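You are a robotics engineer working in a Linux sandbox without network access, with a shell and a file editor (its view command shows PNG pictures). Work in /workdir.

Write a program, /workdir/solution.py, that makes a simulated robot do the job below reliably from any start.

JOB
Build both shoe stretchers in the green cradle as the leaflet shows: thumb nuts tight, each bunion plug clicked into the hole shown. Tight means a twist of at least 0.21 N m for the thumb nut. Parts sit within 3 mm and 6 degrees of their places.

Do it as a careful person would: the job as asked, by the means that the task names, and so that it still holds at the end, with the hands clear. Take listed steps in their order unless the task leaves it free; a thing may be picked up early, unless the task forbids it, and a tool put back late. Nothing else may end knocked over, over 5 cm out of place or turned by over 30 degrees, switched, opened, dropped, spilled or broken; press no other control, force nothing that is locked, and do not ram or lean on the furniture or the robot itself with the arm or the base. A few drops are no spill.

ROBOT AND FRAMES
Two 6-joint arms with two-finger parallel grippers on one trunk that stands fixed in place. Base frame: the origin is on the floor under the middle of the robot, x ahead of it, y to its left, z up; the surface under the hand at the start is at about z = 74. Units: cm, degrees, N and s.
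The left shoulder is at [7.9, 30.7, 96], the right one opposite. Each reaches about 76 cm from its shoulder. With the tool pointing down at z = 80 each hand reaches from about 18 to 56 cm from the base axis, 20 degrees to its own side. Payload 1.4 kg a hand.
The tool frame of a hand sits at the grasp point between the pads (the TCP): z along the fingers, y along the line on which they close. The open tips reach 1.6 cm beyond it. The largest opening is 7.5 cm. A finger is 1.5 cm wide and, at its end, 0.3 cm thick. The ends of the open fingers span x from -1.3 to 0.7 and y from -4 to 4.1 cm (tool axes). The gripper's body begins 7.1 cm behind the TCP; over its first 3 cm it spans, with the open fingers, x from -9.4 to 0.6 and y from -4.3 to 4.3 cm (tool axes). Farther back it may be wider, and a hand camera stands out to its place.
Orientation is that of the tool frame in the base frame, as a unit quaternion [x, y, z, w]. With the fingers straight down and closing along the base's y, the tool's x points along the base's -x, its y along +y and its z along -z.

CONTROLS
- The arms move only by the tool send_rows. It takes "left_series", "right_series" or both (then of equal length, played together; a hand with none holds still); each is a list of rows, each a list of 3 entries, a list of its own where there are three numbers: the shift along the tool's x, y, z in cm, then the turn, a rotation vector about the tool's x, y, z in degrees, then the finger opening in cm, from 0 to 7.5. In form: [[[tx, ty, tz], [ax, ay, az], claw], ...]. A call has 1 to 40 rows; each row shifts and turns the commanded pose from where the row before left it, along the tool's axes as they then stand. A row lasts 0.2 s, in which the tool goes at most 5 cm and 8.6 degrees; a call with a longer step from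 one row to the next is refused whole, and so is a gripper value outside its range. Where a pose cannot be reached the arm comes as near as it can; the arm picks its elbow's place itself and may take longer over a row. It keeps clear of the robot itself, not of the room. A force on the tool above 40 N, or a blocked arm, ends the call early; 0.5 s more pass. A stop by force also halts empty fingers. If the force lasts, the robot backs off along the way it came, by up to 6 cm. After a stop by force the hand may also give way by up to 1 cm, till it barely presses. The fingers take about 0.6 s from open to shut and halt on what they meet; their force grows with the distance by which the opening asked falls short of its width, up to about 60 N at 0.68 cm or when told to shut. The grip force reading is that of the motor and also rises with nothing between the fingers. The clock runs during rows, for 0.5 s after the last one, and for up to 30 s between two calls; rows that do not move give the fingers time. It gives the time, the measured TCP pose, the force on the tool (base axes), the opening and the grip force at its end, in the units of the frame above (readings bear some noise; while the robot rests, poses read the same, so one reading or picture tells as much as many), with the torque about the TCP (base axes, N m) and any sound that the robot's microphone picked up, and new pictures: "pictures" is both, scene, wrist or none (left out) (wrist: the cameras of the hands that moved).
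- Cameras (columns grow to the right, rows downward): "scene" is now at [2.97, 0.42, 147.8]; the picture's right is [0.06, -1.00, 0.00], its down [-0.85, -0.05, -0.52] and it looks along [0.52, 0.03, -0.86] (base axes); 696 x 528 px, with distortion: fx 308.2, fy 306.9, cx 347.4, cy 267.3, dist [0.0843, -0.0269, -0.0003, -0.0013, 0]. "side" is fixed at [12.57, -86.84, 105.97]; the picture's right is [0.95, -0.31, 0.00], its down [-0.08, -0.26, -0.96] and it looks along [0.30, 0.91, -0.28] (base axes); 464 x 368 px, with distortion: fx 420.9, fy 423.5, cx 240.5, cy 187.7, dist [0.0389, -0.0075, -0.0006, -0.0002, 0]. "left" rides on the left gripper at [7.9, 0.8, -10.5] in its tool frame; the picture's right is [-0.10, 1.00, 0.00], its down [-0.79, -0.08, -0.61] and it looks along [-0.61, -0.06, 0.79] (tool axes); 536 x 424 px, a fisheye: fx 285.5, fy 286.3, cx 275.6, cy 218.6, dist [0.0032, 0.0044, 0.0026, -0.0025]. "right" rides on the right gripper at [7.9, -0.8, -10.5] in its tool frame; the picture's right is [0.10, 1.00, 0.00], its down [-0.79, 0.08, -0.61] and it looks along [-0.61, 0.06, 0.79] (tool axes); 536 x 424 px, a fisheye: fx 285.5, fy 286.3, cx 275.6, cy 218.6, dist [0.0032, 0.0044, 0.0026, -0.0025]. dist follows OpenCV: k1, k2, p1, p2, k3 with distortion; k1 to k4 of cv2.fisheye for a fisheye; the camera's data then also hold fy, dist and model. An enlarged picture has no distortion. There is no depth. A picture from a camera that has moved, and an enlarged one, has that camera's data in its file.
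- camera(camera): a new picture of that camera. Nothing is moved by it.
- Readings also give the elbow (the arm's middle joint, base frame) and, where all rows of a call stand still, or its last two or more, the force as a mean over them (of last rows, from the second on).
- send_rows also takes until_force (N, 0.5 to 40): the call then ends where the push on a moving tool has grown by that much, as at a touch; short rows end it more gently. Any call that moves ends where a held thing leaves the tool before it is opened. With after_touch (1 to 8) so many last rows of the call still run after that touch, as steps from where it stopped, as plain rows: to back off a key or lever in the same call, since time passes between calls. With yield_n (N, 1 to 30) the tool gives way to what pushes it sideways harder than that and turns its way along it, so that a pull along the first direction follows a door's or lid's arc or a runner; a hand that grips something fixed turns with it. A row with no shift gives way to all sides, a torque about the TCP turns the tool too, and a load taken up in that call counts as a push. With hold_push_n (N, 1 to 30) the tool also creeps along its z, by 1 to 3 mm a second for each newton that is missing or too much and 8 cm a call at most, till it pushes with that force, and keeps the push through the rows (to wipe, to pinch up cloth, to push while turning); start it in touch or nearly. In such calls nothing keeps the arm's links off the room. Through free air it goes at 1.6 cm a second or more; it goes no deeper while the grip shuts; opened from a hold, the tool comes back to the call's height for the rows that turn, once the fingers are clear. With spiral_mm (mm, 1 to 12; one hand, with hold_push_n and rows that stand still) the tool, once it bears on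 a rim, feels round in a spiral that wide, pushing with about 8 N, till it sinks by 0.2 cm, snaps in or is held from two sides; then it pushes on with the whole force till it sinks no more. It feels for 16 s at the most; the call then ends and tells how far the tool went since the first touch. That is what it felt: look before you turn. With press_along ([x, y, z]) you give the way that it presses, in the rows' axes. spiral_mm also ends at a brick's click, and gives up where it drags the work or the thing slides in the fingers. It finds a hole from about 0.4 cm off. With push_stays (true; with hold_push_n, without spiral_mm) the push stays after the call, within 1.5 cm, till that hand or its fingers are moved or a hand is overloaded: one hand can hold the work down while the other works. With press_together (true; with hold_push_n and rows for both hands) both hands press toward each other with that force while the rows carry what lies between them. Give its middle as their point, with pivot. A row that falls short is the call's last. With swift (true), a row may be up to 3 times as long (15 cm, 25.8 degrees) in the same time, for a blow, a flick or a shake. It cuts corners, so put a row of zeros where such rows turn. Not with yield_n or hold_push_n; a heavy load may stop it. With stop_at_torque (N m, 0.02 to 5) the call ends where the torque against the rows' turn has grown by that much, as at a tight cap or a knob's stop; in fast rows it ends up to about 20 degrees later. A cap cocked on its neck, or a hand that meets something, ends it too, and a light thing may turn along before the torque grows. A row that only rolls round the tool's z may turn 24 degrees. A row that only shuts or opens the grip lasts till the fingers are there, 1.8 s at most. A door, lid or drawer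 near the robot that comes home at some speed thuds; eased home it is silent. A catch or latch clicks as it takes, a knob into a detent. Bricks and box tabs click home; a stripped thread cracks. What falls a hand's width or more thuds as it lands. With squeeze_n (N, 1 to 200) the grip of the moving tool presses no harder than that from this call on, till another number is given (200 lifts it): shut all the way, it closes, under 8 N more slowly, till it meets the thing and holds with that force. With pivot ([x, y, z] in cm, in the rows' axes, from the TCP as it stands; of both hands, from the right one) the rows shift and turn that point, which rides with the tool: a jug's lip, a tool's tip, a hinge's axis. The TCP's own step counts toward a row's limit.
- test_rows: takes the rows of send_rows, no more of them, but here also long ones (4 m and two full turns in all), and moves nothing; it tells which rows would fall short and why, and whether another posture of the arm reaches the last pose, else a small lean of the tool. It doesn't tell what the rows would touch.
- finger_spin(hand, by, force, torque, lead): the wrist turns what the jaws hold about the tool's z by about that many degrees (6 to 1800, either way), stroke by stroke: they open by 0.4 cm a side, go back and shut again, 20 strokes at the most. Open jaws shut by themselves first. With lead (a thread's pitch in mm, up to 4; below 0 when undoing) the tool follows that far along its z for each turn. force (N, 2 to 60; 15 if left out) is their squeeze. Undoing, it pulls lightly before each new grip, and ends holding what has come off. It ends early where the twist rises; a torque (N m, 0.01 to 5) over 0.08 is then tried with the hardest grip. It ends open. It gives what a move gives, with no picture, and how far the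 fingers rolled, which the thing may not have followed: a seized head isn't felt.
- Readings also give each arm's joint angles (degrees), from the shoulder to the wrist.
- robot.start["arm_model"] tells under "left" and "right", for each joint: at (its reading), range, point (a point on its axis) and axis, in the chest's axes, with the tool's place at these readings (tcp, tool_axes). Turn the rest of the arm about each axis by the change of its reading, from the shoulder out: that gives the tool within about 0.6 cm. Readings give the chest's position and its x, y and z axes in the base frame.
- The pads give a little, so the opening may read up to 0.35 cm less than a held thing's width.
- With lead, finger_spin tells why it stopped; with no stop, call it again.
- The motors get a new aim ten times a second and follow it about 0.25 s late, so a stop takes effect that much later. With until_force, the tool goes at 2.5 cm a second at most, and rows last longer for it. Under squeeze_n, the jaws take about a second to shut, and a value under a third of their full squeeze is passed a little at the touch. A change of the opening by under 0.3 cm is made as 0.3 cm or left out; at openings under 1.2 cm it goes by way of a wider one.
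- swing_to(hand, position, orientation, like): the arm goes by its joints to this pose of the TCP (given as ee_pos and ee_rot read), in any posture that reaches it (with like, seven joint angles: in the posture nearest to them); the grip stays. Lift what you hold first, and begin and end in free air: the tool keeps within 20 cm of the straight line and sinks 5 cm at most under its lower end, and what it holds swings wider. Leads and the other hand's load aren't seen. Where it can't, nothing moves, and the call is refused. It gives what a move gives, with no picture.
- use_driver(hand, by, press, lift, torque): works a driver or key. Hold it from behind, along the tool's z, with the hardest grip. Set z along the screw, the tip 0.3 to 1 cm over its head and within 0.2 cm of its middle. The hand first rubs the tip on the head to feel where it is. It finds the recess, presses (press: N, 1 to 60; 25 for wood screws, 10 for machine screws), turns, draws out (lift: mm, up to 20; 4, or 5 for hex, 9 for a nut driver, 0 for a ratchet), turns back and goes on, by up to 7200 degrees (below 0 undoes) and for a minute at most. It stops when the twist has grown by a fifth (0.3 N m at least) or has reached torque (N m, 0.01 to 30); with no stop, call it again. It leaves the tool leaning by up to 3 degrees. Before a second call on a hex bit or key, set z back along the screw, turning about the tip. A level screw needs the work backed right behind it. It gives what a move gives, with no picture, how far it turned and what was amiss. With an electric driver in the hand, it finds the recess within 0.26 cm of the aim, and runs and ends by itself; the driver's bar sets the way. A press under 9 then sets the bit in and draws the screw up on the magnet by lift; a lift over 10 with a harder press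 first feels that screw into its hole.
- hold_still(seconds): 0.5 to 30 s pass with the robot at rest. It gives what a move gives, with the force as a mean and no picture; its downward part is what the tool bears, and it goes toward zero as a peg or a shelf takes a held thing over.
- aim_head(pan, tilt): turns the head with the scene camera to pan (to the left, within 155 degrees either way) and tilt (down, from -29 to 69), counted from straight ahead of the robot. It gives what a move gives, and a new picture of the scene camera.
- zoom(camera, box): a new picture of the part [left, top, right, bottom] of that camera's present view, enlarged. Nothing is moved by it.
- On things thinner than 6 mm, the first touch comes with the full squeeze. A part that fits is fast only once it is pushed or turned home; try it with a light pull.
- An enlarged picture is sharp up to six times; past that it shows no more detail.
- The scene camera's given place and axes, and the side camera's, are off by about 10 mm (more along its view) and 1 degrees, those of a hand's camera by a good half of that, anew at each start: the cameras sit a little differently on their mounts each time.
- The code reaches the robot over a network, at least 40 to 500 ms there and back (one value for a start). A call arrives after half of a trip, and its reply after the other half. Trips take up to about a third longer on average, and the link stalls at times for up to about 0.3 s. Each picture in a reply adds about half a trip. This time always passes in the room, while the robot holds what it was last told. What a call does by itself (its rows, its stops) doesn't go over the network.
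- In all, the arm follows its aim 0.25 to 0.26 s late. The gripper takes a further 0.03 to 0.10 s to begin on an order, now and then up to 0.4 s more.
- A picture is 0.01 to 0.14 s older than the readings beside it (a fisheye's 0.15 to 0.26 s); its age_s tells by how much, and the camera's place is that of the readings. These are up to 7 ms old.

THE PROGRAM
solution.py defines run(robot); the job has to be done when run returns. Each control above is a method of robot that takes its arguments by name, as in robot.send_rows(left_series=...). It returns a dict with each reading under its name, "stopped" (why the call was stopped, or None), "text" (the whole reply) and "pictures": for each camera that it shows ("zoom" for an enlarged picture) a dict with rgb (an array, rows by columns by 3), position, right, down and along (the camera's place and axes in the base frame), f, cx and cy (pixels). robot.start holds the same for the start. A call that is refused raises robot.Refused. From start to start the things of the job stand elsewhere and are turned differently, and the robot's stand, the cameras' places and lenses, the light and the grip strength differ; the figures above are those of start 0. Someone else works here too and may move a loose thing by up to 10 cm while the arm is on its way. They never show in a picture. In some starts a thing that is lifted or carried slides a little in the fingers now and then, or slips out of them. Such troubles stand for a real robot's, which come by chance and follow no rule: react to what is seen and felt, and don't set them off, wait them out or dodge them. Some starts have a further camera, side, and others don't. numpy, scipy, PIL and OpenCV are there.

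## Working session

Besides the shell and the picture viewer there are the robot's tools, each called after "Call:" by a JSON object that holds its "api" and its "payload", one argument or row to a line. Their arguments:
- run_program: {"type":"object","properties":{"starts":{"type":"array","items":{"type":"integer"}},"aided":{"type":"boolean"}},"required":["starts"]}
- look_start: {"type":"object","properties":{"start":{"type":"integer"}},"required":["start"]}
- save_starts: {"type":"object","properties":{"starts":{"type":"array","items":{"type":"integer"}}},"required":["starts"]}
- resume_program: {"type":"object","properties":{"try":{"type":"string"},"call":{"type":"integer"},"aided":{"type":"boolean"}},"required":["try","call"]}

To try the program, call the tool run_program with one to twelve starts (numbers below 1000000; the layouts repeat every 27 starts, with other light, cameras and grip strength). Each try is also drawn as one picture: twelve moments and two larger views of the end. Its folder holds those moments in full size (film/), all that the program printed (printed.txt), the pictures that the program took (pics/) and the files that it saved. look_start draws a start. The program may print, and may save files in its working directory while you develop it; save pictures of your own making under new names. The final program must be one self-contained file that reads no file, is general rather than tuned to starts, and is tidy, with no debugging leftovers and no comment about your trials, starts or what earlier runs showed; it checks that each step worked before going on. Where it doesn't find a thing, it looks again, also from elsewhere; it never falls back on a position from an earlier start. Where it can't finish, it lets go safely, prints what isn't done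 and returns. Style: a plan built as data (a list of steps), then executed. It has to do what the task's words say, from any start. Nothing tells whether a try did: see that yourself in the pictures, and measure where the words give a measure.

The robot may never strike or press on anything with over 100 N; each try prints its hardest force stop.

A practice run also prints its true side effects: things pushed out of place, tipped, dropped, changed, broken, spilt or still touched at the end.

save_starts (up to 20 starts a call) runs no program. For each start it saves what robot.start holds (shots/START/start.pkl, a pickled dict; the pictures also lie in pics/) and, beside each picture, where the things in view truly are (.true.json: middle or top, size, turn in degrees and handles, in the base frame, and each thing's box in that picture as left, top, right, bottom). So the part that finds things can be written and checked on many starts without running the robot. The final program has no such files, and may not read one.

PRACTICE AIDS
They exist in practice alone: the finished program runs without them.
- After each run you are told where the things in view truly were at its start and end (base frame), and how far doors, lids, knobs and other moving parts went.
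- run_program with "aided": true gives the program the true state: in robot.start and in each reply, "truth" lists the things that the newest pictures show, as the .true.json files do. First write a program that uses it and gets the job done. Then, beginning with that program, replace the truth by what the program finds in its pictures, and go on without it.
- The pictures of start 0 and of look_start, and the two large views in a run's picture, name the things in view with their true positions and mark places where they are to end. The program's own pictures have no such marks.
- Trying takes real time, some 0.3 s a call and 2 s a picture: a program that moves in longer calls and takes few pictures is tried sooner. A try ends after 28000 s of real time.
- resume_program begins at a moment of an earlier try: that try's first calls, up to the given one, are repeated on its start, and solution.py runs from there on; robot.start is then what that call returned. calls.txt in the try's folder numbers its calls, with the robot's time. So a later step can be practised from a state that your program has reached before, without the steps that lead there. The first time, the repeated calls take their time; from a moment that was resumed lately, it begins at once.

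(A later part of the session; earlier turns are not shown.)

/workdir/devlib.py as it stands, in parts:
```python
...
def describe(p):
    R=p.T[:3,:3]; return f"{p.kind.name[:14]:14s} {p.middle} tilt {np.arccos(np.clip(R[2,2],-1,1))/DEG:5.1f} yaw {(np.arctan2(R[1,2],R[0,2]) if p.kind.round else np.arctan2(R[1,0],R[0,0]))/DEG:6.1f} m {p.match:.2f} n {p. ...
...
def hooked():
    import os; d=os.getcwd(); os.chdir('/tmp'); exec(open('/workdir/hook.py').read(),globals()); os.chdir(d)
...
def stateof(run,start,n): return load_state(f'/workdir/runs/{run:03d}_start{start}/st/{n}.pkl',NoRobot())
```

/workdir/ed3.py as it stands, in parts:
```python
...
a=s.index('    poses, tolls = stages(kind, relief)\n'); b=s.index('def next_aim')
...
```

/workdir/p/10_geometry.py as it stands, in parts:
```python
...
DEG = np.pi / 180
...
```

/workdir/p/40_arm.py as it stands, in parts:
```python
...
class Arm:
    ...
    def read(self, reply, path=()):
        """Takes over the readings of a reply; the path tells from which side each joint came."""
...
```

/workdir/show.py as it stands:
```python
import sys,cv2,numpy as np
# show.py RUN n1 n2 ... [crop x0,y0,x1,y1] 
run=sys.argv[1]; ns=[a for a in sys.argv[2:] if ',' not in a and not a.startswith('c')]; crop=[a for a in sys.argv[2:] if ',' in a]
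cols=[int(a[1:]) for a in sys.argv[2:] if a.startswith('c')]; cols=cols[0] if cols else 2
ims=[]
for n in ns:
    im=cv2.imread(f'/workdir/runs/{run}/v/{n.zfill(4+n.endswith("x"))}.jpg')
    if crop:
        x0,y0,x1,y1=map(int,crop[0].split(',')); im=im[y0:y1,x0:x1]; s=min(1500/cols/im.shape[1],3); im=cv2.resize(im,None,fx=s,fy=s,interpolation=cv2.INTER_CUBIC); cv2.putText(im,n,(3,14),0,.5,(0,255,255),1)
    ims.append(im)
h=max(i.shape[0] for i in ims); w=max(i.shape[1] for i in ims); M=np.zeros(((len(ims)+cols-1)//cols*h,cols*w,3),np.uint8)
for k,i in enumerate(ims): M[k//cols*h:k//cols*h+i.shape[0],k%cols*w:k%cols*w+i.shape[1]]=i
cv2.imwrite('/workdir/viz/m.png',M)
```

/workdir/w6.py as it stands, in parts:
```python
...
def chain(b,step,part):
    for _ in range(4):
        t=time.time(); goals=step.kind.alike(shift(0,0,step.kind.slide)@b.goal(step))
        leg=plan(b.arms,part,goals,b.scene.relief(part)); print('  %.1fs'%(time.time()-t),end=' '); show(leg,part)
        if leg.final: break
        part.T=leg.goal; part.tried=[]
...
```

```bash
cd /workdir && cat p/90_build.py
```

```text
# ---------------------------------------------------------------------------------- building

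Step = namedtuple('Step', 'name kind base place fixing')
SNUG, TIGHT = 0.13, 0.3             # N m
PUSHES = (10, 16, 22, 26)           # N
GENTLE = 4                          # N: a first squeeze that does not flick a round part away


class Builder(Workshop):
    """Carries out steps, each of which brings one part to its place and fixes it there."""

    def __init__(self, robot, steps):
        super().__init__(robot, Counter(step.kind for step in steps))
        self.steps, self.placed, self.done = steps, {}, set()

    def goal(self, step):
        return self.placed[step.base].T @ step.place if step.base else step.place

    def offsets(self, step, part):
        """How far the part's seats are from their places: the most sideways and the most upward."""
        miss = apply(part.T, part.kind.seats) - apply(self.goal(step), part.kind.seats)
        return np.hypot(miss[:, 0], miss[:, 1]).max(), miss[:, 2].max()

    def choose(self, step):
        """The loose part that is best for this step, looked for anew if need be."""
        def loose():
            return [part for part in self.scene.parts if part.kind is step.kind and not part.seated]

        def price(part):
            effort = min(picking(arm, part, self.scene.relief(part))[0].min() for arm in self.arms)
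            distance = np.linalg.norm(part.middle - self.goal(step)[:3, 3])
            return 0 if self.offsets(step, part)[0] < 0.5 else effort + 0.2 * distance

        if sum(part.kind is step.kind for part in self.scene.parts) < self.wanted[step.kind]:
            self.search(step.kind)
        if not loose():
            raise Trouble(f'found no {step.kind.name}')
        return min(loose(), key=price) if len(loose()) > 1 else loose()[0]

    def pick(self, part, leg):
        """Takes a part up, after looking at it from right above."""
        arm, kind, grip = leg.arm, part.kind, part.kind.grips[leg.grip]
        tool = inverse(kind.nearest(part.T, leg.start)) @ leg.start @ grip.tool @ shift(0, leg.aside, 0)

        def over(height):
            return shift(0, 0, height) @ kind.nearest(part.T, leg.start) @ tool

        part.tried.append((self.arms.index(arm), leg.grip))
        self.travel(arm, over(HOVER), grip.opening)
        for height in (2.2, 0):
            part.cov = part.cov + doubt(0.1, 0.02, 0.4, 1.5)
            view = self.look(arm)
            self.confirm(part)
            gone = self.scene.forget([view]) if height else []
            if gone:
                self.scene.find(self.wanted, [view])
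                crowding = self.scene.relief(part).crowding(over(0.3)[None], grip.opening, arm.side)
                if np.isinf(crowding) or part in gone or not all(other.kind.round for other in gone):
                    raise Trouble('a part has been moved')
            arm.move(over(height), step=0.8, free=height > 0)
        leeways = [0.25, 0.25, 0.3, 0.4, 0.5] if not kind.round else [0.15, 0.15, 0.2, 0.3, 0.4] if grip.width > 1 else [0.12] * 14
        for within in leeways:
            self.look(arm)
            if np.linalg.norm(between(arm.tool(), over(0))[:3]) < within:
                break
            arm.move(over(0), free=False)
        else:
            raise Trouble(f'the hand does not get to the {kind.name}')
        if kind.round:
            arm.grip(0, GENTLE, 8)
        arm.grip(0, kind.squeeze, 6)
        part.take_up(arm.tool(), grip)
        arm.held = part
        if not grip.width - 0.45 < arm.width < grip.width + 0.3:
            self.let_go(arm)
            raise Trouble(f'the fingers missed the {kind.name}')
        self.lift(arm)
        self.look(arm)

    def let_go(self, arm, opening=None):
        """Opens the fingers, lifts the hand and looks at how the part has come to rest."""
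        part, arm.held = arm.held, None
        part.T, part.cov = arm.tool() @ part.in_hand, doubt(0.2, 0.3, 3, 3)
        arm.grip(opening or part.grip.opening, wait=3)
        self.lift(arm)
        return self.look(arm)

    def put_down(self, arm, goal):
        """Sets the held part down on free ground."""
        part = arm.held
        self.travel(arm, shift(0, 0, 2.5) @ goal @ inverse(part.in_hand))
        self.look(arm)
        arm.move(shift(0, 0, -0.15) @ goal @ inverse(part.in_hand), step=0.5, free=False)
        view = self.let_go(arm)
        part.tried = []
        self.confirm(part)
        self.scene.lay(part, [view])

    def insert(self, step, arm, planned):
        """Lowers the held part onto its seats, trying afresh until they engage."""
        part, kind, aims, landings = arm.held, step.kind, [np.zeros(2)], []

        def over(height, aim=(0, 0)):
            return shift(*aim, height) @ kind.nearest(self.goal(step), planned) @ inverse(part.in_hand)

        def engaged():
            self.look(arm)
            landings.append((apply(part.T, kind.seats) - apply(self.goal(step), kind.seats))[0, :2])
            aside, up = self.offsets(step, part)
            return up < kind.gap - 0.25 and aside < 0.4

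        self.travel(arm, over(kind.gap + 2))
        for _ in range(12):
            self.look(arm)
            arm.move(over(kind.gap + 0.7, aims[-1]), step=0.4)
            for _ in range(2):
                self.look(arm)
                seats = apply(part.in_hand, kind.seats)
                arm.settle(over(kind.gap, aims[-1]), seats, 0.45)
            height = (apply(arm.tool(), seats) - apply(self.goal(step), kind.seats))[:, 2].mean()
            arm.sink(height - kind.gap + 1.1, seats.mean(0))
            if engaged():
                break
            self.lift(arm, 1.6)
            aims.append(next_aim(aims, landings, arm.tool()[:3, :3] @ (FINGERTIPS - arm.camera[:3, 3])))
        else:
            raise Trouble(f'the {kind.name} does not go in')
        if not step.fixing and kind.gap > 1:
            relief = self.scene.relief(part)
            lowest = [up for up in (0, 0.3) if relief.crowding(over(up)[None], part.grip.width + RELEASE, arm.side) < 5]
            arm.move(over(min(lowest, default=kind.slide), landings[-1]), step=0.5, free=False)
        else:
            arm.push(4, seats.mean(0))

    def bring(self, step):
        """Brings a part to its place, by way of free ground if it must change hands or be turned over."""
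        for _ in range(6):
            part = self.choose(step)
            if part.kind.round:
                self.examine(part)
            if self.in_place(step, part):
                return self.accept(step, part)
            self.done.discard(step.name)
            goals = step.kind.alike(shift(0, 0, step.kind.slide) @ self.goal(step))
            leg = plan(self.arms, part, goals, self.scene.relief(part))
            self.pick(part, leg)
            if leg.final:
                break
            self.put_down(leg.arm, leg.goal)
        else:
            raise Trouble(f'the {step.kind.name} does not come to lie right')
        arm, snaps = leg.arm, leg.arm.snaps
        self.insert(step, arm, leg.goal)
        if step.fixing == 'press':
            for force in PUSHES[:3]:
                if arm.snaps > snaps or arm.push(force, apply(part.in_hand, part.kind.seats[0])):
                    break
            if arm.snaps > snaps:
                self.done.add(step.name)
        self.let_go(arm, part.grip.width + RELEASE)
        self.confirm(part)
        self.accept(step, part)

    def in_place(self, step, part):
        aside, up = self.offsets(step, part)
        if step.fixing == 'press' and step.name in self.done:
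            return aside < 0.55 and up < 0.45
        loose = 0 if step.name in self.done or not step.fixing else part.kind.slide + 0.15
        return aside < 0.3 and up < 0.3 + loose and part.T[2, 2] > np.cos((12 if part.kind.round else 5) * DEG)

    def accept(self, step, part):
        """Books a part as seated if the last picture shows it so."""
        if not self.in_place(step, part):
            raise Trouble(f'the {part.kind.name} has not come to its place')
        height = part.T[2, 3] if step.fixing == 'screw' else self.goal(step)[2, 3]
        part.T = pose(pointing(part.T[:3, 2]) @ part.T[:3, :3], (*part.T[:2, 3], height))
        part.home = self.placed[step.base].home @ step.place if step.base else step.place
        part.cov, self.placed[step.name] = SEATED, part
        self.scene.level()
        if not step.fixing:
            self.done.add(step.name)

    def stroke(self, arm, tools, squeeze, feel=0, idle=0.):
        """Grips a nut and turns it through these tool poses, so many of them one by one to feel it.

        The pads slip before the thread can strip. Returns the most twist that was felt beyond the idle reading.
        """
        start, twist = shift(0, 0, 0.15) @ tools[0], -idle
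        for _ in range(2):
            if np.linalg.norm(between(arm.tool(), start)[:3]) > 0.15:
                arm.move(start, step=0.6, free=False)
        arm.grip(0, squeeze, 5)
        if abs(arm.width - 2.7) > 0.35:
            raise Trouble('the fingers missed the thumb nut')
        for piece in np.split(tools[1:], range(1, feel + 1)):
            if len(piece) and twist < (TIGHT if len(piece) == 1 else SNUG):
                arm.follow([arm.joints(T) for T in piece], free=False)
                twist = max(twist, arm.reply[arm.name + '_wrist_torque'][2] - idle)
        arm.grip(4.2, wait=2)
        return twist

    def screw(self, step):
        """Runs a nut down its stud stroke by stroke, till it has twice held more than the twist asked for."""
        nut = self.placed[step.name]

        def ring(up, rotations):
            return pose(rotations, nut.T[:3, 3] + up * Z - rotations @ (0.15, 0, 1.15))

        def swing(to):
            here = np.argmin(np.linalg.norm(turns - arm.tool()[:3, :3], axis=(1, 2)))
            arm.follow([arm.joints(T) for T in ring(0.45, turns[here::to])], free=False)

        relief, options = self.scene.relief(nut), []
        for arm in self.arms:
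            for lean in (0, 12, 24):
                R = spins(6)[::-1] @ turn(-lean * DEG * Y) @ DOWN
                R = R[longest_run(arm, ring(0, R), relief)]
                options.append((min(len(R), 34) - 0.5 * lean + (arm not in self.parked), arm, R))
        _, arm, turns = max(options, key=lambda option: option[0])
        if len(turns) < 7:
            raise Trouble('neither hand can turn the thumb nut')
        self.travel(arm, ring(2.5, turns[0]), 4.2)
        squeeze, idle, twist, held = 40, [0.1], 0, 0
        for _ in range(10 + 600 // len(turns)):
            nut.cov = doubt(0.03, 0.3, 0, 1)
            self.look(arm)
            up, snug = self.offsets(step, nut)[1], twist > SNUG
            twist = self.stroke(arm, ring(-0.05, turns), squeeze, 6 * (snug or up < 0.12), np.median(idle))
            held = held + 1 if twist > TIGHT else held * (twist > SNUG)
            if held == 2 and up < 0.25:
                self.lift(arm)
                self.done.add(step.name)
                return
            if held == 2:
                swing(1)
                held, twist = 0, self.stroke(arm, ring(0.05, turns[::-1]), 60)
            elif snug and SNUG < twist <= TIGHT:
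                squeeze = min(squeeze + 10, 60)
            elif up > 0.2:
                idle.append(twist + np.median(idle))
            swing(-1)
        raise Trouble('the thumb nut does not come tight')

    def press(self, step):
        """Presses a plug with the shut fingertips, harder and harder till it snaps home."""
        plug = self.placed[step.name]
        leans = np.arange(-30, 65, 5)
        R = (spins(10)[:, None] @ turn(leans[:, None] * DEG * -Y) @ DOWN).reshape(-1, 3, 3)
        tips = FINGERTIPS + 0.55 * np.clip(-R[:, 2, :1] / 0.2, -1, 1) * X
        tools = pose(R, apply(plug.T, 1.45 * Z) - (R @ tips[..., None])[..., 0])
        relief, pressed = self.scene.relief(plug), shift(0, 0, -0.3) @ tools
        costs = np.array([strain(arm, tools) + relief.crowding(pressed, 0, arm.side) + 4 * (1 + R[:, 2, 2]) for arm in self.arms])
        if not np.isfinite(costs).any():
            raise Trouble(f'neither hand can press the {step.kind.name}')
        a, k = np.unravel_index(np.argmin(costs), costs.shape)
        arm, tip, snaps = self.arms[a], tips[k], self.arms[a].snaps

        def over(height):
            return pose(R[k], apply(plug.T, (1.45 + height) * Z) + aim - R[k] @ tip)

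        def slide():
            return apply(arm.tool(), tip) - apply(over(0), tip)

        def pressing():
            return arm.snaps == snaps and np.linalg.norm(slide()) < 0.5

        def look_at_plug():
            self.look(arm)
            if plug.shown and plug.match < 0.8 * GOOD_MATCH:
                del self.placed[step.name]
                self.scene.parts.remove(plug)
                self.scene.level()
                raise Trouble(f'the {step.kind.name} is not in its hole')

        aim = -0.15 * unit((plug.T[:3, 3] - arm.chain.points[0]) * (1, 1, 0))     # a push tends to creep away from the shoulder
        self.travel(arm, over(2.5), 0)
        for _ in range(4):
            look_at_plug()
            arm.move(over(0.7), step=0.5)
            self.look(arm)
            arm.settle(over(0), tip[None], 0.45)
            arm.sink(slide()[2] + 0.5, tip)
            for force in PUSHES:
                if pressing() and arm.push(force, tip):
                    break
            if pressing():
                arm.bear(PUSHES[-1])
            aim = aim - 0.22 * unit(slide() * (1, 1, 0))
            self.lift(arm, 3)
            if arm.snaps > snaps:
                return self.done.add(step.name)
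        look_at_plug()
        raise Trouble(f'the {step.kind.name} has not snapped in')

    def recover(self):
        """After a mishap: puts back what is still held, takes the hands away and looks at the bench afresh."""
        for arm in self.arms:
            if arm in self.parked:
                continue
            arm.reset()
            part = arm.held
            if part:
                arm.grip(0, part.kind.squeeze, 4)
                if abs(arm.width - part.grip.width) > 0.5:
                    self.scene.parts.remove(part)
                    arm.held = None
            if not arm.held and arm.width > 0.3:
                arm.grip(arm.width + RELEASE * (arm.claw == 0), wait=3)
            self.lift(arm)
            if arm.held:
                self.put_down(arm, part.origin)
        if self.scene:
            views = self.head_views()
            self.scene.forget(views)
            self.scene.find(self.wanted, views + self.close_views)

    def attempt(self, name, action, tries=8):
        """Does a thing, and starts on it anew after each mishap. Tells whether it was done in the end."""
        for tried in range(tries):
            try:
                if tried:
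                    self.recover()
                action()
                return True
            except (Trouble, self.robot.Refused, ValueError, IndexError) as trouble:
                self.report(name, trouble)
        return False

    def report(self, name, trouble):
        print(f'{name}: {trouble}')

    def do(self, step):
        """Carries out what is left to do of one step."""
        if step.name not in self.placed:
            self.bring(step)
        if step.name not in self.done:
            getattr(self, step.fixing)(step)

    def inspect(self):
        """Looks the work over from several sides, and strikes out the steps whose part no view shows in place."""
        views, doubtful = [], list(self.steps)
        for x, y in ((0, 0), (8, 6), (8, -6), (-8, 0)):
            arm = self.view_of((x, y, 4), 24, 35, views) if doubtful else None
            if arm:
                for part in self.placed.values():
                    part.cov = part.cov + doubt(0.08, 0.05, 0.3, 0.5)
                views.append(self.look(arm))
                doubtful = [step for step in doubtful for part in [self.placed[step.name]]
                            if part.match < 0.8 * GOOD_MATCH or not self.in_place(step, part)]
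        self.done -= {step.name for step in doubtful}

    def withdraw(self):
        """Takes both hands, empty, away from the work."""
        if any(arm.held for arm in self.arms):
            self.recover()
        for arm in self.arms:
            self.park(arm)


def leaflet_steps():
    """The job as the leaflet shows it, in its order. Each place is given in the frame of the part under it."""
    lanes = {'beech': LANE, 'cedar': -LANE}
    steps = [Step(f'{wood} spindle', SPINDLE, None, shift(0, y, DECK), None) for wood, y in lanes.items()]
    steps += [Step(kind.name, kind, f'{wood} spindle', shift(8.64, 2.6 * side, 0.6), None) for (wood, side), kind in TOES.items()]
    steps += [Step(kind.name, kind, f'{wood} spindle', shift(-9.4, 0, 2.2), None) for wood, kind in HEELS.items()]
    steps += [Step(f'{wood} thumb nut', NUT, f'{wood} spindle', shift(-9.4, 0, 5.9), 'screw') for wood in lanes]
    for kind, wood, side, hole in ((SMALL_PLUG, 'beech', 1, 4), (SMALL_PLUG, 'cedar', 1, 4), (SMALL_PLUG, 'beech', -1, 0),
                                   (SMALL_PLUG, 'cedar', -1, 0), (LARGE_PLUG, 'beech', 1, 2), (LARGE_PLUG, 'cedar', -1, 2),
                                   (LARGE_PLUG, 'cedar', 1, 0)):
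        toe, (x, z) = TOES[wood, side].name, TOE_HOLES[hole]
        steps.append(Step(f'{kind.name} in the {toe}', kind, toe, shift(x, -HOLE_LINE * side, z), 'press'))
    return steps


def run(robot):
    steps = leaflet_steps()
    builder = Builder(robot, steps)
    if builder.attempt('survey', builder.survey, 3):
        for step in steps:
            if not builder.attempt(step.name, partial(builder.do, step)) and step.name not in builder.placed:
                break
        else:
            builder.attempt('inspection', builder.inspect, 2)
    builder.attempt('withdrawal', builder.withdraw, 3)
    missing = [step.name for step in steps if step.name not in builder.done]
    print('Not done: ' + '; '.join(missing) if missing else 'Both shoe stretchers are built.')
```

```bash
cd /workdir && cat hook.py devlib.py f1.py e17.py; ls runs/045_start20 runs/045_start20/st | head -60; tail -30 runs/045_start20/dev.txt
```

```text
# ======================= development hook
import pickle, time, os, traceback, io
np.set_printoptions(precision=2, suppress=True, linewidth=200)
BASE = [0]
class Disk:
    def __init__(s): s.n, s.f = 0, None
    def __len__(s): return s.n
    def append(s, x, count=1):
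        s.f = s.f or open('log.pkl', 'wb'); pickle.dump(x, s.f); s.f.flush(); s.n += count
LOG = Disk()
DEVF = open('dev.txt', 'w')
def say(*a):
    print(f'[{BASE[0] + len(LOG)}]', *a, file=DEVF, flush=True)
USUAL = ('clock', 'left', 'right', 'chest', 'head pan', 'taken', 'stopped in', 'stops so far')
class Rec:
    def __init__(self, robot):
        self._r, self.start, self.Refused = robot, robot.start, robot.Refused; LOG.append(slim(robot.start), 0)
    def __getattr__(self, name):
        f = getattr(self._r, name)
        def call(**k):
            try:
                r = f(**k)
            except self.Refused as e:
                LOG.append((name, k, ('refused', str(e)))); say('REFUSED', name, e); raise
            LOG.append((name, k, slim(r)))
            if r.get('stopped'): say('stopped', name, r['stopped'])
            if name not in ('camera', 'zoom', 'aim_head'):
                odd = [l for l in r['text'].split('\n') if l and (not l.startswith(USUAL) or 'sound' in l)]
                if odd: say('TEXT', name, ' | '.join(odd)[:400])
            return r
        return call
def slim(r):
    if not isinstance(r, dict): return r
    r = dict(r)
    r['pictures'] = {n: {**p, 'rgb': cv2.imencode('.png', np.asarray(p['rgb']))[1]} for n, p in (r.get('pictures') or {}).items()}
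    return r
def dump(robot):
def overlay(view, bodies, sc=1, label=''):
    im = cv2.resize(np.clip(view.rgb, 0, 255).astype(np.uint8)[..., ::-1], None, fx=sc, fy=sc, interpolation=cv2.INTER_CUBIC)
    for b in [*bodies, *view.hand[:2]]:
        l = view.outline(b); ok = view.clear(l.points, bodies) if b in bodies else np.ones(len(l.points), bool)
        for p, m in zip(np.round((l.pixels[ok] + .5) * sc - .5).astype(int), l.materials[ok]): im[p[1], p[0]] = (0, 0, 255) if m != 'crease' else (255, 255, 0)
    cv2.putText(im, label, (3, 14), 0, .45, (0, 255, 255), 1); return im
def describe(p):
    R = p.T[:3, :3]; return f"{p.kind.name[:14]:14s} {p.middle} tilt {np.arccos(np.clip(R[2,2],-1,1))/DEG:5.1f} yaw {(np.arctan2(R[1,2],R[0,2]) if p.kind.round else np.arctan2(R[1,0],R[0,0]))/DEG:6.1f} m {p.match:.2f} n {p.shown}"
def tw(t): return np.r_[t[:3], t[3:] / DEG]
def now(): return BASE[0] + len(LOG)
def wrap(cls, name):
    def deco(g):
        f = getattr(cls, name); setattr(cls, name, lambda self, *a, **k: g(f, self, *a, **k))
    return deco
def keep(name, im):
    os.makedirs('v', exist_ok=True); cv2.imwrite(f'v/{name}.jpg', im, [1, 92])
CUR = {}
@wrap(Workshop, 'look')
def _(f, self, arm, view=None):
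    before = arm.tool(); view = f(self, arm, view); h = arm.held
    extra = f'held m {h.match:.2f}/{h.shown} vs grasp {tw(between(h.grasp, h.in_hand))}' if h else ''
    if h and CUR.get('insert'): extra += f" miss {tw(between(h.kind.nearest(self.goal(CUR['step']), h.T), h.T))}"
    say('  look', arm.name[0], 'corr', tw(between(before, arm.tool())), f'b {self.scene.bench.match:.2f}/{self.scene.bench.shown}', extra)
    keep(f'{now():04d}', overlay(view, self.scene.bodies(), 1.5, str(now())))
    return view
@wrap(Workshop, 'survey')
def _(f, self):
    t = time.time(); f(self); say('survey', round(time.time() - t), 's; origin', inverse(self.arms[0].to_bench)[:3, 3])
    for p in self.scene.parts: say('  ', describe(p))
@wrap(Workshop, 'search')
def _(f, self, kind):
    old = list(self.scene.parts); t = time.time(); f(self, kind); say('SEARCH', kind.name, round(time.time() - t), 's')
    for p in old:
        if p not in self.scene.parts: say('   gone', describe(p))
    for p in self.scene.parts:
        if p not in old: say('   new', describe(p))
@wrap(Workshop, 'examine')
def _(f, self, part):
    views = f(self, part); say('examined', describe(part))
    if views: keep(f'{now():04d}x', np.hstack([cv2.resize(overlay(v, [part], 1.5), (400, 400)) for v in views]))
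    return views
@wrap(Builder, 'pick')
def _(f, self, part, leg):
    g = part.kind.grips[leg.grip]; lean = lambda T: round(np.arccos(np.clip(-(T @ g.tool)[2, 2], -1, 1)) / DEG)
    say('pick', describe(part), leg.arm.name, 'final' if leg.final else f'STAGE {leg.goal[:3, 3]}', f'price {leg.price:.1f} lean', lean(leg.start), lean(leg.goal), 'mid', g.middle, 'aside', leg.aside)
    f(self, part, leg); say('picked width', leg.arm.width, 'vs plan', tw(between(inverse(g.tool), part.in_hand)))
@wrap(Builder, 'insert')
def _(f, self, step, arm, planned):
    CUR.update(step=step, insert=True)
    try: return f(self, step, arm, planned)
    finally: CUR['insert'] = False
@wrap(Builder, 'let_go')
def _(f, self, arm, *a):
    part = arm.held; v = f(self, arm, *a); say('let go', describe(part), np.array(self.offsets(CUR['step'], part))); return v
@wrap(Arm, 'settle')
def _(f, self, T, seats, height, **k):
    n = now(); r = f(self, T, seats, height, **k)
    say('  settle', now() - n, 'moves; seats', (apply(self.tool(), seats) - apply(T, seats)).ravel(), 'bend', round((self.q[2] - self.chain.zero[2]) / DEG)); return r
for _n in ('sink', 'push'):
    @wrap(Arm, _n)
    def _(f, self, *a, _n=_n):
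        b = self.tool(); r = f(self, *a); say('  ' + _n.upper(), np.round(a[0], 2), '->', r, tw(between(b, self.tool())), self.reply[self.name + '_ft_force']); return r
SHARED = {**{k.name: k for k in [SPINDLE, *TOES.values(), *HEELS.values(), NUT, SMALL_PLUG, LARGE_PLUG]}}
SHARED.update({n + '/s': k.shape for n, k in list(SHARED.items())}); SHARED.update(bench=BENCH, leaflet=LEAFLET, palm=PALM, f1=FINGERS[1], f2=FINGERS[-1])
CLASSES = {c.__name__: c for c in (Builder, Arm, Chain, View, Body, Part, Scene, Relief, Grip, Step)}
def save_state(b):
    ids = {id(v): n for n, v in {**SHARED, **CLASSES}.items()}; ids[id(b.robot)] = 'robot'; ids[id(b.scene.ground)] = 'ground'
    def flat(o, memo):
        if id(o) in ids: return ('@', ids[id(o)])
        if type(o).__name__ in ('Grip', 'Step'): return ('N', type(o).__name__, [flat(x, memo) for x in o])
        if type(o).__name__ in CLASSES:
            if id(o) not in memo:
                memo[id(o)] = None; memo[id(o)] = (type(o).__name__, {k: flat(v, memo) for k, v in o.__dict__.items() if k not in ('tones', 'close_views', 'finger_views')})
            return ('O', id(o))
        if isinstance(o, dict): return ('D', [(flat(k, memo), flat(v, memo)) for k, v in o.items() if k not in ('pictures', 'truth')])
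        if isinstance(o, (list, tuple, set)): return ('L', type(o).__name__, [flat(x, memo) for x in o])
        return ('V', o)
    memo = {}; top = flat(b, memo); os.makedirs('st', exist_ok=True)
    pickle.dump((top, memo, now()), open(f'st/{now()}.pkl', 'wb'))
def load_state(path, robot):
    top, memo, n = pickle.load(open(path, 'rb')); BASE[0] = n
    shared = {**SHARED, **CLASSES, 'robot': robot, 'ground': None}
    objs = {i: CLASSES[c].__new__(CLASSES[c]) for i, (c, d) in memo.items()}
    def up(x):
        if x[0] == '@': return shared[x[1]]
        if x[0] == 'N': return CLASSES[x[1]](*map(up, x[2]))
        if x[0] == 'O': return objs[x[1]]
        if x[0] == 'D': return {up(k): up(v) for k, v in x[1]}
        if x[0] == 'L': return dict(list=list, tuple=tuple, set=set)[x[1]](map(up, x[2]))
        return x[1]
    for i, (c, d) in memo.items(): objs[i].__dict__.update({k: up(v) for k, v in d.items()})
    b = up(top)
    for arm in b.arms:
        if not hasattr(arm, 'commanded'): arm.aim = None; arm.bias[:] = 0
    [p.__dict__.setdefault('tried', []) for p in b.scene.parts]; b.__dict__.setdefault('close_views', []); b.scene.__dict__.setdefault('mistakes', [])
    for p in b.scene.parts: p.__dict__.pop('seated', None); p.__dict__.setdefault('home', None)
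    for s in leaflet_steps():
        if s.name in b.placed: b.placed[s.name].home = b.placed[s.base].home @ s.place if s.base else s.place
    b.scene.level()
    return b
@wrap(Builder, 'do')
def _(f, self, step):
    if step.name in self.done: return f(self, step)
    CUR['step'] = step; CUR['b'] = self; say('=====', step.name, 'clock', self.arms[0].reply['clock']); save_state(self); return f(self, step)

@wrap(Builder, 'report')
def _(f, self, step, trouble): say('NOTE TROUBLE', type(trouble).__name__, trouble, '|', ' < '.join(x.name for x in traceback.extract_tb(trouble.__traceback__)[::-1] if x.name not in ('_', '<lambda>'))); f(self, step, trouble)
@wrap(Arm, 'find_mount')
def _(f, self, v): f(self, v); say('  mount', self.name, tw(between(self.camera, inverse(self.mount) @ self.camera)))
@wrap(Builder, 'stroke')
def _(f, self, arm, *a):
    q = self.arms[0].q[5], self.arms[1].q[5]; r = f(self, arm, *a)
    say('  STROKE', a[1:], 'felt', r, round((arm.q[5] - q[self.arms.index(arm)]) / DEG), 'nut', np.array(self.offsets(CUR['step'], self.placed[CUR['step'].name])))
    return r
@wrap(Scene, 'forget')
def _(f, self, views):
    gone = f(self, views)
    for p in gone: say('NOTE forgot', describe(p))
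    return gone
@wrap(Arm, 'bear')
def _(f, self, force): b = self.tool(); f(self, force); say('  PUSH bear', force, tw(between(b, self.tool())), self.reply[self.name + '_ft_force'])
@wrap(Builder, 'inspect')
def _(f, self):
    say('===== inspect clock', self.arms[0].reply['clock']); save_state(self); f(self)
    for s in self.steps: p = self.placed[s.name]; say('  INSPECT', s.name, s.name in self.done, f'{p.match:.2f}/{p.shown}', np.array(self.offsets(s, p)))
final_run = run
def resume(robot, path, first=0, last=99):
    steps = leaflet_steps(); b = load_state(path, robot); b.steps = steps
    for step in steps[first:last]:
        if not b.attempt(step.name, partial(b.do, step), 4) and step.name not in b.placed: break
    else:
        if last == 99: b.attempt('inspection', b.inspect, 2)
    b.attempt('withdrawal', b.withdraw, 3); say('===== END', [s.name for s in steps if s.name not in b.done])
def logged(robot, f, *a):
    robot = Rec(robot)
    try: f(robot, *a)
    except Exception: say(traceback.format_exc()); print(traceback.format_exc()[-300:])
    say('===== END'); dump(robot)
_next_aim = next_aim
def next_aim(aims, landings, sight):
    r = _next_aim(aims, landings, sight); say('  AIM', r, 'after landing', landings[-1], 'sight', unit(sight[:2])); return r
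import pickle,time,json,glob,sys,os
for f in sorted(glob.glob('/workdir/p/[0-9]*.py')): exec(compile(open(f).read(),f,'exec'))
np.set_printoptions(precision=2,suppress=True,linewidth=200)
def overlay(view,bodies,sc=1,label=''):
    im=cv2.resize(np.clip(view.rgb,0,255).astype(np.uint8)[...,::-1],None,fx=sc,fy=sc,interpolation=cv2.INTER_CUBIC)
    for b in [*bodies,*view.hand[:2]]:
        l=view.outline(b); ok=view.clear(l.points,bodies) if b in bodies else np.ones(len(l.points),bool)
        for p,m in zip(np.round((l.pixels[ok]+.5)*sc-.5).astype(int),l.materials[ok]): im[p[1],p[0]]=(0,0,255) if m!='crease' else (255,255,0)
    cv2.putText(im,label,(3,14),0,.45,(0,255,255),1); return im
def tile(ims,cols,out='viz/m.png'):
    h=max(i.shape[0] for i in ims); w=max(i.shape[1] for i in ims); M=np.zeros(((len(ims)+cols-1)//cols*h,cols*w,3),np.uint8)
    for k,i in enumerate(ims): M[k//cols*h:k//cols*h+i.shape[0],k%cols*w:k%cols*w+i.shape[1]]=i
    cv2.imwrite(out,M)
def truth(s):
    T={}
    for f in glob.glob(f'/workdir/shots/{s}/pics/*.true.json'):
        for t in json.load(open(f))['things']: T[t['name'],tuple(t['centre'])]=t
    T=list(T.values()); c=[t for t in T if t['name']=='left cedar toe half'][0]['centre']
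    return T,np.array([c[0]-7.6,c[1]+26.6,74.9])
KINDS={k.name:k for k in [SPINDLE,*TOES.values(),*HEELS.values(),NUT,SMALL_PLUG,LARGE_PLUG]}; KINDS['stretcher spindle']=SPINDLE
def describe(p):
    R=p.T[:3,:3]; return f"{p.kind.name[:14]:14s} {p.middle} tilt {np.arccos(np.clip(R[2,2],-1,1))/DEG:5.1f} yaw {(np.arctan2(R[1,2],R[0,2]) if p.kind.round else np.arctan2(R[1,0],R[0,0]))/DEG:6.1f} m {p.match:.2f} n {p.shown}"
def fat(r):
    if not isinstance(r,dict): return r
    r=dict(r); r['pictures']={n:{**p,'rgb':cv2.imdecode(p['rgb'],1)} for n,p in r['pictures'].items()}; return r
def readlog(path):
    f=open(path,'rb'); first=pickle.load(f)
    if isinstance(first,tuple): return first
    out=[]
    while True:
        try: out.append(pickle.load(f))
        except Exception: return first,out
class EndOfLog(BaseException): pass
class Replay:
    class Refused(Exception): pass
    def __init__(s,run,start='*',upto=10**9):
        st,s.log=readlog(glob.glob(f'/workdir/runs/{run:03d}_start{start}/log.pkl')[0]); s.start=fat(st); s.i=0; s.upto=upto
    def __getattr__(s,name):
        def call(**k):
            if s.i>=min(len(s.log),s.upto): raise EndOfLog()
            n,kk,r=s.log[s.i]
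            if n!=name and name=='swing_to': return next(fat(x[2]) for x in s.log[:s.i][::-1] if x[0] in('send_rows','swing_to')) if s.i else s.start
            if n!=name and n=='swing_to': s.i+=1; n,kk,r=s.log[s.i]
            if n!=name: raise EndOfLog(f'{s.i}: {n} logged, {name} asked')
            s.i+=1
            if isinstance(r,tuple): raise s.Refused(r[1])
            return fat(r)
        return call
WANTED = {SPINDLE: 2, **{k: 1 for k in TOES.values()}, **{k: 1 for k in HEELS.values()}, NUT: 2, SMALL_PLUG: 4, LARGE_PLUG: 3}
def cooked(d):
    v=View.__new__(View); v.__dict__.update(d); v.hand=[]; return v
def hooked():
    import os; d=os.getcwd(); os.chdir('/tmp'); exec(open('/workdir/hook.py').read(),globals()); os.chdir(d)
class NoRobot: start=None
LOGS={}
def logof(run,start):
    if (run,start) not in LOGS: LOGS[run,start]=readlog(f'/workdir/runs/{run:03d}_start{start}/log.pkl')
    return LOGS[run,start][1]
def stateof(run,start,n): return load_state(f'/workdir/runs/{run:03d}_start{start}/st/{n}.pkl',NoRobot())
exec(open('devlib.py').read()); hooked()
def first_state(s):
    for run in (45,43,39,38,34):
        fs=glob.glob(f'runs/{run:03d}_start{s}/st/*.pkl')
        if fs: return stateof(run,s,min(int(os.path.basename(f)[:-4]) for f in fs))
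def homes():
    H={}
    for s in leaflet_steps(): H[s.name]=H[s.base]@s.place if s.base else s.place
    return H
if __name__=='__main__':
  for s in range(int(sys.argv[1]),27,2):
    try: b=first_state(s)
    except Exception as e: print(s,'ERR',e); continue
    if b is None: print(s,'none'); continue
    sc=b.scene; H=homes(); steps=leaflet_steps()
    far=[p for p in sc.parts if p.kind.round and min(np.hypot(*(p.anchor-a.chain.points[0])[:2]) for a in b.arms)>58]
    rows={p:[] for p in far}; moved=set()
    for upto in (0,2,4,6,8):
        for st in steps[:upto]:
            if st.name in moved: continue
            c=[p for p in sc.parts if p.kind is st.kind and not p.seated]
            if c: p=min(c,key=lambda p:abs(p.middle[1]-H[st.name][1,3])); p.T=p.home=H[st.name]
            moved.add(st.name)
        for p in far: rows[p].append(min(picking(a,p,sc.relief(p))[0].min() for a in b.arms))
    for p in far: print(s,describe(p)[:62],'d',round(min(np.hypot(*(p.anchor-a.chain.points[0])[:2]) for a in b.arms),1),np.round(rows[p]),flush=True)
def run(robot): logged(robot, resume, '/workdir/runs/039_start16/st/938.pkl', 13)
runs/045_start20:
calls.txt
dev.txt
film
film.png
log.pkl
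pics
printed.txt
solution.py
st
v

runs/045_start20/st:
1052.pkl
1072.pkl
1092.pkl
1112.pkl
1132.pkl
1152.pkl
1172.pkl
1192.pkl
164.pkl
200.pkl
228.pkl
293.pkl
351.pkl
389.pkl
45.pkl
454.pkl
590.pkl
625.pkl
656.pkl
781.pkl
849.pkl
87.pkl
909.pkl
949.pkl
97.pkl
[1121]   look r corr [ 0.02 -0.01 -0.03 -0.09  0.02 -0.01] b 0.71/395 
[1122] examined small bunion p [ 16.2  -15.38   0.8 ] tilt  90.1 yaw  -41.2 m 0.67 n 83
[1122] pick small bunion p [ 16.2  -15.38   0.8 ] tilt  90.1 yaw  -41.2 m 0.67 n 83 left STAGE [-7.43 25.25  1.01] price 60.3 lean 53 30 mid [0.  0.  0.5] aside -0.85
[1125] NOTE TROUBLE Trouble found no free way for the left hand | route < travel < pick < bring < do < attempt
[1132] ===== small bunion plug in the right cedar toe half clock 2097.0
[1135]   look l corr [-0.01 -0.15 -0.01  0.01 -0.06 -0.15] b 0.79/263 
[1141]   look r corr [ 0.04 -0.03  0.01 -0.01 -0.   -0.08] b 0.72/390 
[1142] examined small bunion p [ 16.21 -15.38   0.8 ] tilt  90.1 yaw  -41.3 m 0.67 n 83
[1142] pick small bunion p [ 16.21 -15.38   0.8 ] tilt  90.1 yaw  -41.3 m 0.67 n 83 left STAGE [-7.65 31.76  0.72] price 61.6 lean 55 45 mid [0.  0.  0.5] aside -0.85
[1145] NOTE TROUBLE Trouble found no free way for the left hand | route < travel < pick < bring < do < attempt
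[1152] ===== small bunion plug in the right cedar toe half clock 2138.2
[1155]   look l corr [ 0.03 -0.03  0.02 -0.02 -0.09  0.02] b 0.79/255 
[1161]   look r corr [ 0.04 -0.02  0.02  0.02 -0.02 -0.05] b 0.71/391 
[1162] examined small bunion p [ 16.19 -15.38   0.8 ] tilt  90.1 yaw  -41.6 m 0.68 n 84
[1162] pick small bunion p [ 16.19 -15.38   0.8 ] tilt  90.1 yaw  -41.6 m 0.68 n 84 left STAGE [-7.57 22.75  1.01] price 62.1 lean 52 25 mid [0.  0.  0.5] aside -0.85
[1165] NOTE TROUBLE Trouble found no free way for the left hand | route < travel < pick < bring < do < attempt
[1172] ===== small bunion plug in the right cedar toe half clock 2181.0
[1175]   look l corr [-0.02 -0.14 -0.01 -0.01 -0.07 -0.12] b 0.79/259 
[1181]   look r corr [ 0.02 -0.01 -0.01  0.03  0.03 -0.04] b 0.71/401 
[1182] examined small bunion p [ 16.06 -15.33   0.8 ] tilt  90.1 yaw  -41.3 m 0.68 n 83
[1182] pick small bunion p [ 16.06 -15.33   0.8 ] tilt  90.1 yaw  -41.3 m 0.68 n 83 left STAGE [-7.43 25.25  1.01] price 62.2 lean 53 30 mid [0.  0.  0.5] aside -0.85
[1185] NOTE TROUBLE Trouble found no free way for the left hand | route < travel < pick < bring < do < attempt
[1192] ===== small bunion plug in the right cedar toe half clock 2224.0
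[1195]   look l corr [ 0.05 -0.01  0.04 -0.04 -0.14  0.05] b 0.79/258 
[1201]   look r corr [ 0.01 -0.   -0.    0.02  0.    0.  ] b 0.71/397 
[1202] examined small bunion p [ 16.23 -15.4    0.8 ] tilt  90.0 yaw  -41.3 m 0.67 n 83
[1202] pick small bunion p [ 16.23 -15.4    0.8 ] tilt  90.0 yaw  -41.3 m 0.67 n 83 left STAGE [-10.65  31.76   0.72] price 63.5 lean 55 45 mid [0.  0.  0.8] aside -0.85
[1205] NOTE TROUBLE Trouble found no free way for the left hand | route < travel < pick < bring < do < attempt
[1207] ===== END
[1207] ===== peak MB 879 cpu 291
```

```bash
cd /workdir && cat > g1.py <<'EOF'
exec(open('devlib.py').read()); hooked()
for run,s,n in ((45,20,45),(39,16,None)):
    if n is None: n=min(int(os.path.basename(f)[:-4]) for f in glob.glob(f'runs/{run:03d}_start{s}/st/*.pkl'))
    b=stateof(run,s,n)
    print(s,[a.chain.points[0] for a in b.arms], b.arms[0].chain.shoulder, b.arms[0].chain.links, b.arms[0].chain.wrist, b.arms[0].chain.crossing, b.arms[0].chain.limits/DEG)
    for p in b.scene.parts: print('  ',describe(p))
EOF
python3 g1.py; ls runs/045_start20/pics | head -8; ls runs/039_start16/pics | head
```

```text
20 [array([-48.65,  11.87,  17.03]), array([-50.13, -48.11,  17.03])] (np.float64(2.001124843861567), np.float64(21.11999999999999)) (np.float64(26.395950460720595), np.float64(25.223342350858413)) 7.3990802345786095 [ -4.4   -0.   -16.63] [[-148.  173.]
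 [ -88.  118.]
 [   2.  175.]
 [ -88.   88.]
 [   2.  178.]
 [-118.  118.]]
   spindle        [-0.49 18.5   3.2 ] tilt   0.1 yaw   -0.4 m 0.67 n 58
   left beech toe [ 7.65 34.29  1.8 ] tilt   0.0 yaw   -0.3 m 0.00 n 0
   right beech to [ 7.65 26.58  1.8 ] tilt   0.0 yaw   -0.5 m 0.00 n 0
   beech heel blo [-14.28  31.91   1.41] tilt   1.4 yaw  -91.6 m 0.00 n 0
   left cedar toe [  7.66 -26.61   1.82] tilt   0.4 yaw   -0.1 m 0.00 n 0
   right cedar to [  7.66 -34.33   1.8 ] tilt   0.1 yaw   -0.1 m 0.00 n 0
   cedar heel blo [ -8.31 -26.94   1.4 ] tilt   0.1 yaw  -11.8 m 0.00 n 0
   spindle        [ -0.49 -18.5    3.2 ] tilt   0.3 yaw    0.1 m 0.00 n 0
   small bunion p [-1.38 25.42  0.8 ] tilt  90.0 yaw -117.1 m 0.00 n 0
   small bunion p [-13.19  43.85   0.82] tilt  52.0 yaw -117.1 m 0.00 n 0
   thumb nut      [-16.42  38.05   0.9 ] tilt   0.1 yaw  -12.5 m 0.00 n 0
   large bunion p [14.83 38.95  1.15] tilt  89.9 yaw  163.3 m 0.00 n 0
   small bunion p [ 16.28 -15.48   0.8 ] tilt  90.0 yaw  150.1 m 0.00 n 0
   small bunion p [-16.52 -21.98   0.8 ] tilt  90.1 yaw   -4.3 m 0.00 n 0
   thumb nut      [-15.78 -38.07   0.91] tilt   0.0 yaw -176.9 m 0.00 n 0
   large bunion p [ -9.78 -34.71   1.1 ] tilt   0.1 yaw   95.2 m 0.00 n 0
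   large bunion p [-19.   -14.93   0.3 ] tilt   0.0 yaw   51.2 m 0.00 n 0
16 [array([-49.02,  11.75,  17.06]), array([-49.  , -48.25,  17.06])] (np.float64(2.002823167882779), np.float64(21.14999999999999)) (np.float64(26.397157326121313), np.float64(25.22152853760073)) 7.401096399824847 [ -4.4   -0.   -16.64] [[-148.  173.]
 [ -88.  118.]
 [   2.  175.]
 [ -88.   88.]
 [   2.  178.]
 [-118.  118.]]
   small bunion p [-2.38 28.27  0.81] tilt  52.0 yaw  -29.6 m 0.00 n 0
   small bunion p [-9.57 35.96  0.8 ] tilt  90.1 yaw  -35.5 m 0.00 n 0
   thumb nut      [-16.8   26.24   0.9 ] tilt   0.1 yaw  173.2 m 0.00 n 0
   spindle        [-0.42 18.5   3.19] tilt   0.1 yaw   -0.3 m 0.11 n 29
   large bunion p [-5.36 24.68  0.98] tilt  38.9 yaw -146.5 m 0.00 n 0
   left beech toe [ 7.66 34.29  1.8 ] tilt   0.1 yaw   -0.0 m 0.00 n 0
   beech heel blo [-16.75  42.09   1.45] tilt   1.1 yaw  -80.8 m 0.00 n 0
   right beech to [ 7.66 26.6   1.8 ] tilt   0.0 yaw    0.1 m 0.00 n 0
   left cedar toe [  7.68 -26.7    1.83] tilt   0.2 yaw   -0.2 m 0.34 n 89
   right cedar to [  7.66 -34.36   1.8 ] tilt   0.1 yaw    0.0 m 0.59 n 82
   cedar heel blo [ -5.09 -27.82   1.4 ] tilt   0.1 yaw  172.5 m 0.00 n 0
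   small bunion p [ 18.93 -30.38  -0.05] tilt  52.0 yaw -176.2 m 0.00 n 0
   small bunion p [-12.49 -37.47   0.8 ] tilt  89.9 yaw -108.7 m 0.00 n 0
   thumb nut      [-19.15 -36.74   0.53] tilt  89.7 yaw -179.3 m 0.00 n 0
   large bunion p [ 12.84 -43.97   0.3 ] tilt   0.1 yaw  119.7 m 0.26 n 7
   spindle        [ -0.49 -18.49   3.19] tilt   0.2 yaw    0.1 m 0.64 n 200
   large bunion p [ -3.9  -36.03   0.97] tilt  39.0 yaw  150.6 m 0.00 n 0
000_left.json
000_left.png
000_right.json
000_right.png
000_scene.json
000_scene.png
000_side.json
000_side.png
000_left.json
000_left.png
000_right.json
000_right.png
000_scene.json
000_scene.png
000_side.json
000_side.png
006_scene.json
006_scene.png
```

```bash
cd /workdir && grep -v -E "^\[[0-9]+\]   (look|settle|SINK)" runs/041_start16/dev.txt | cut -c1-220 | head -50; ls runs/041_start16/v | head -80 | tr '\n' ' '
```

```text
[938] ===== small bunion plug in the right cedar toe half clock 2028.0
[952] examined small bunion p [ 18.59 -30.46   0.22] tilt 179.9 yaw  147.4 m 0.72 n 58
[952] pick small bunion p [ 18.59 -30.46   0.22] tilt 179.9 yaw  147.4 m 0.72 n 58 right STAGE [-13.35 -22.76   0.8 ] price 61.0 lean 55 35 mid [ 0.    0.   -0.55] aside 0.0
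[967] let go small bunion p [ 18.57 -30.61  -0.31] tilt 179.3 yaw   30.8 m 0.09 n 34 [26.96 -4.02]
[967] NOTE TROUBLE Trouble the fingers missed the small bunion plug | pick < bring < do < attempt
[974] NOTE forgot small bunion p [ 18.57 -30.61  -0.31] tilt 179.3 yaw   30.8 m 0.09 n 34
[974] ===== small bunion plug in the right cedar toe half clock 2036.9
[1045] SEARCH small bunion plug 110 s
[1045] NOTE TROUBLE Trouble found no small bunion plug | choose < bring < do < attempt
[1052] ===== small bunion plug in the right cedar toe half clock 2282.4
[1123] SEARCH small bunion plug 104 s
[1123] NOTE TROUBLE Trouble found no small bunion plug | choose < bring < do < attempt
[1130] ===== small bunion plug in the right cedar toe half clock 2454.1
[1201] SEARCH small bunion plug 108 s
[1201] NOTE TROUBLE Trouble found no small bunion plug | choose < bring < do < attempt
[1203] ===== END ['small bunion plug in the right cedar toe half', 'large bunion plug in the left beech toe half', 'large bunion plug in the right cedar toe half', 'large bunion plug in the left cedar toe half']
[1203] ===== END
0943.jpg 0947.jpg 0951.jpg 0952x.jpg 0955.jpg 0957.jpg 0959.jpg 0961.jpg 0963.jpg 0967.jpg 0979.jpg 0984.jpg 0987.jpg 0990.jpg 0993.jpg 0997.jpg 1000.jpg 1005.jpg 1010.jpg 1015.jpg 1020.jpg 1023.jpg 1026.jpg 1029.jpg 1032.jpg 1035.jpg 1040.jpg 1045.jpg 1057.jpg 1062.jpg 1065.jpg 1068.jpg 1071.jpg 1075.jpg 1078.jpg 1083.jpg 1088.jpg 1093.jpg 1098.jpg 1101.jpg 1104.jpg 1107.jpg 1110.jpg 1113.jpg 1118.jpg 1123.jpg 1135.jpg 1140.jpg 1143.jpg 1146.jpg 1149.jpg 1153.jpg 1156.jpg 1161.jpg 1166.jpg 1171.jpg 1176.jpg 1179.jpg 1182.jpg 1185.jpg 1188.jpg 1191.jpg 1196.jpg 1201.jpg 
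```

```bash
cd /workdir && python3 show.py 041_start16 947 951 955 963 967 990 c3 2>&1 | tail -3; grep -E "^\[9[4-7][0-9]\]" runs/041_start16/dev.txt | cut -c1-200
```

```text
[943]   look r corr [-0.03  0.12 -0.06 -0.07 -0.13 -0.04] b 0.68/397 
[947]   look r corr [-0.01 -0.03  0.    0.02 -0.05 -0.08] b 0.76/408 
[951]   look r corr [ 0.09  0.1  -0.09 -0.02 -0.08 -0.03] b 0.72/782 
[952] examined small bunion p [ 18.59 -30.46   0.22] tilt 179.9 yaw  147.4 m 0.72 n 58
[952] pick small bunion p [ 18.59 -30.46   0.22] tilt 179.9 yaw  147.4 m 0.72 n 58 right STAGE [-13.35 -22.76   0.8 ] price 61.0 lean 55 35 mid [ 0.    0.   -0.55] aside 0.0
[955]   look r corr [-0.06 -0.02 -0.23 -0.05  0.21 -0.06] b 0.83/180 
[957]   look r corr [ 0.09 -0.04  0.22  0.   -0.28 -0.06] b 0.78/240 
[959]   look r corr [ 0.02  0.14  0.07  0.11 -0.15  0.12] b 0.77/226 
[961]   look r corr [ 0.   -0.07 -0.05 -0.03  0.04 -0.05] b 0.75/232 
[963]   look r corr [ 0.02  0.    0.06  0.03 -0.07  0.  ] b 0.75/228 
[967]   look r corr [ 0.    0.11  0.08 -0.01 -0.12  0.09] b 0.82/202 
[967] let go small bunion p [ 18.57 -30.61  -0.31] tilt 179.3 yaw   30.8 m 0.09 n 34 [26.96 -4.02]
[967] NOTE TROUBLE Trouble the fingers missed the small bunion plug | pick < bring < do < attempt
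[974] NOTE forgot small bunion p [ 18.57 -30.61  -0.31] tilt 179.3 yaw   30.8 m 0.09 n 34
[974] ===== small bunion plug in the right cedar toe half clock 2036.9
[979]   look r corr [ 0.04 -0.05  0.09  0.   -0.08  0.07] b 0.74/557 
```

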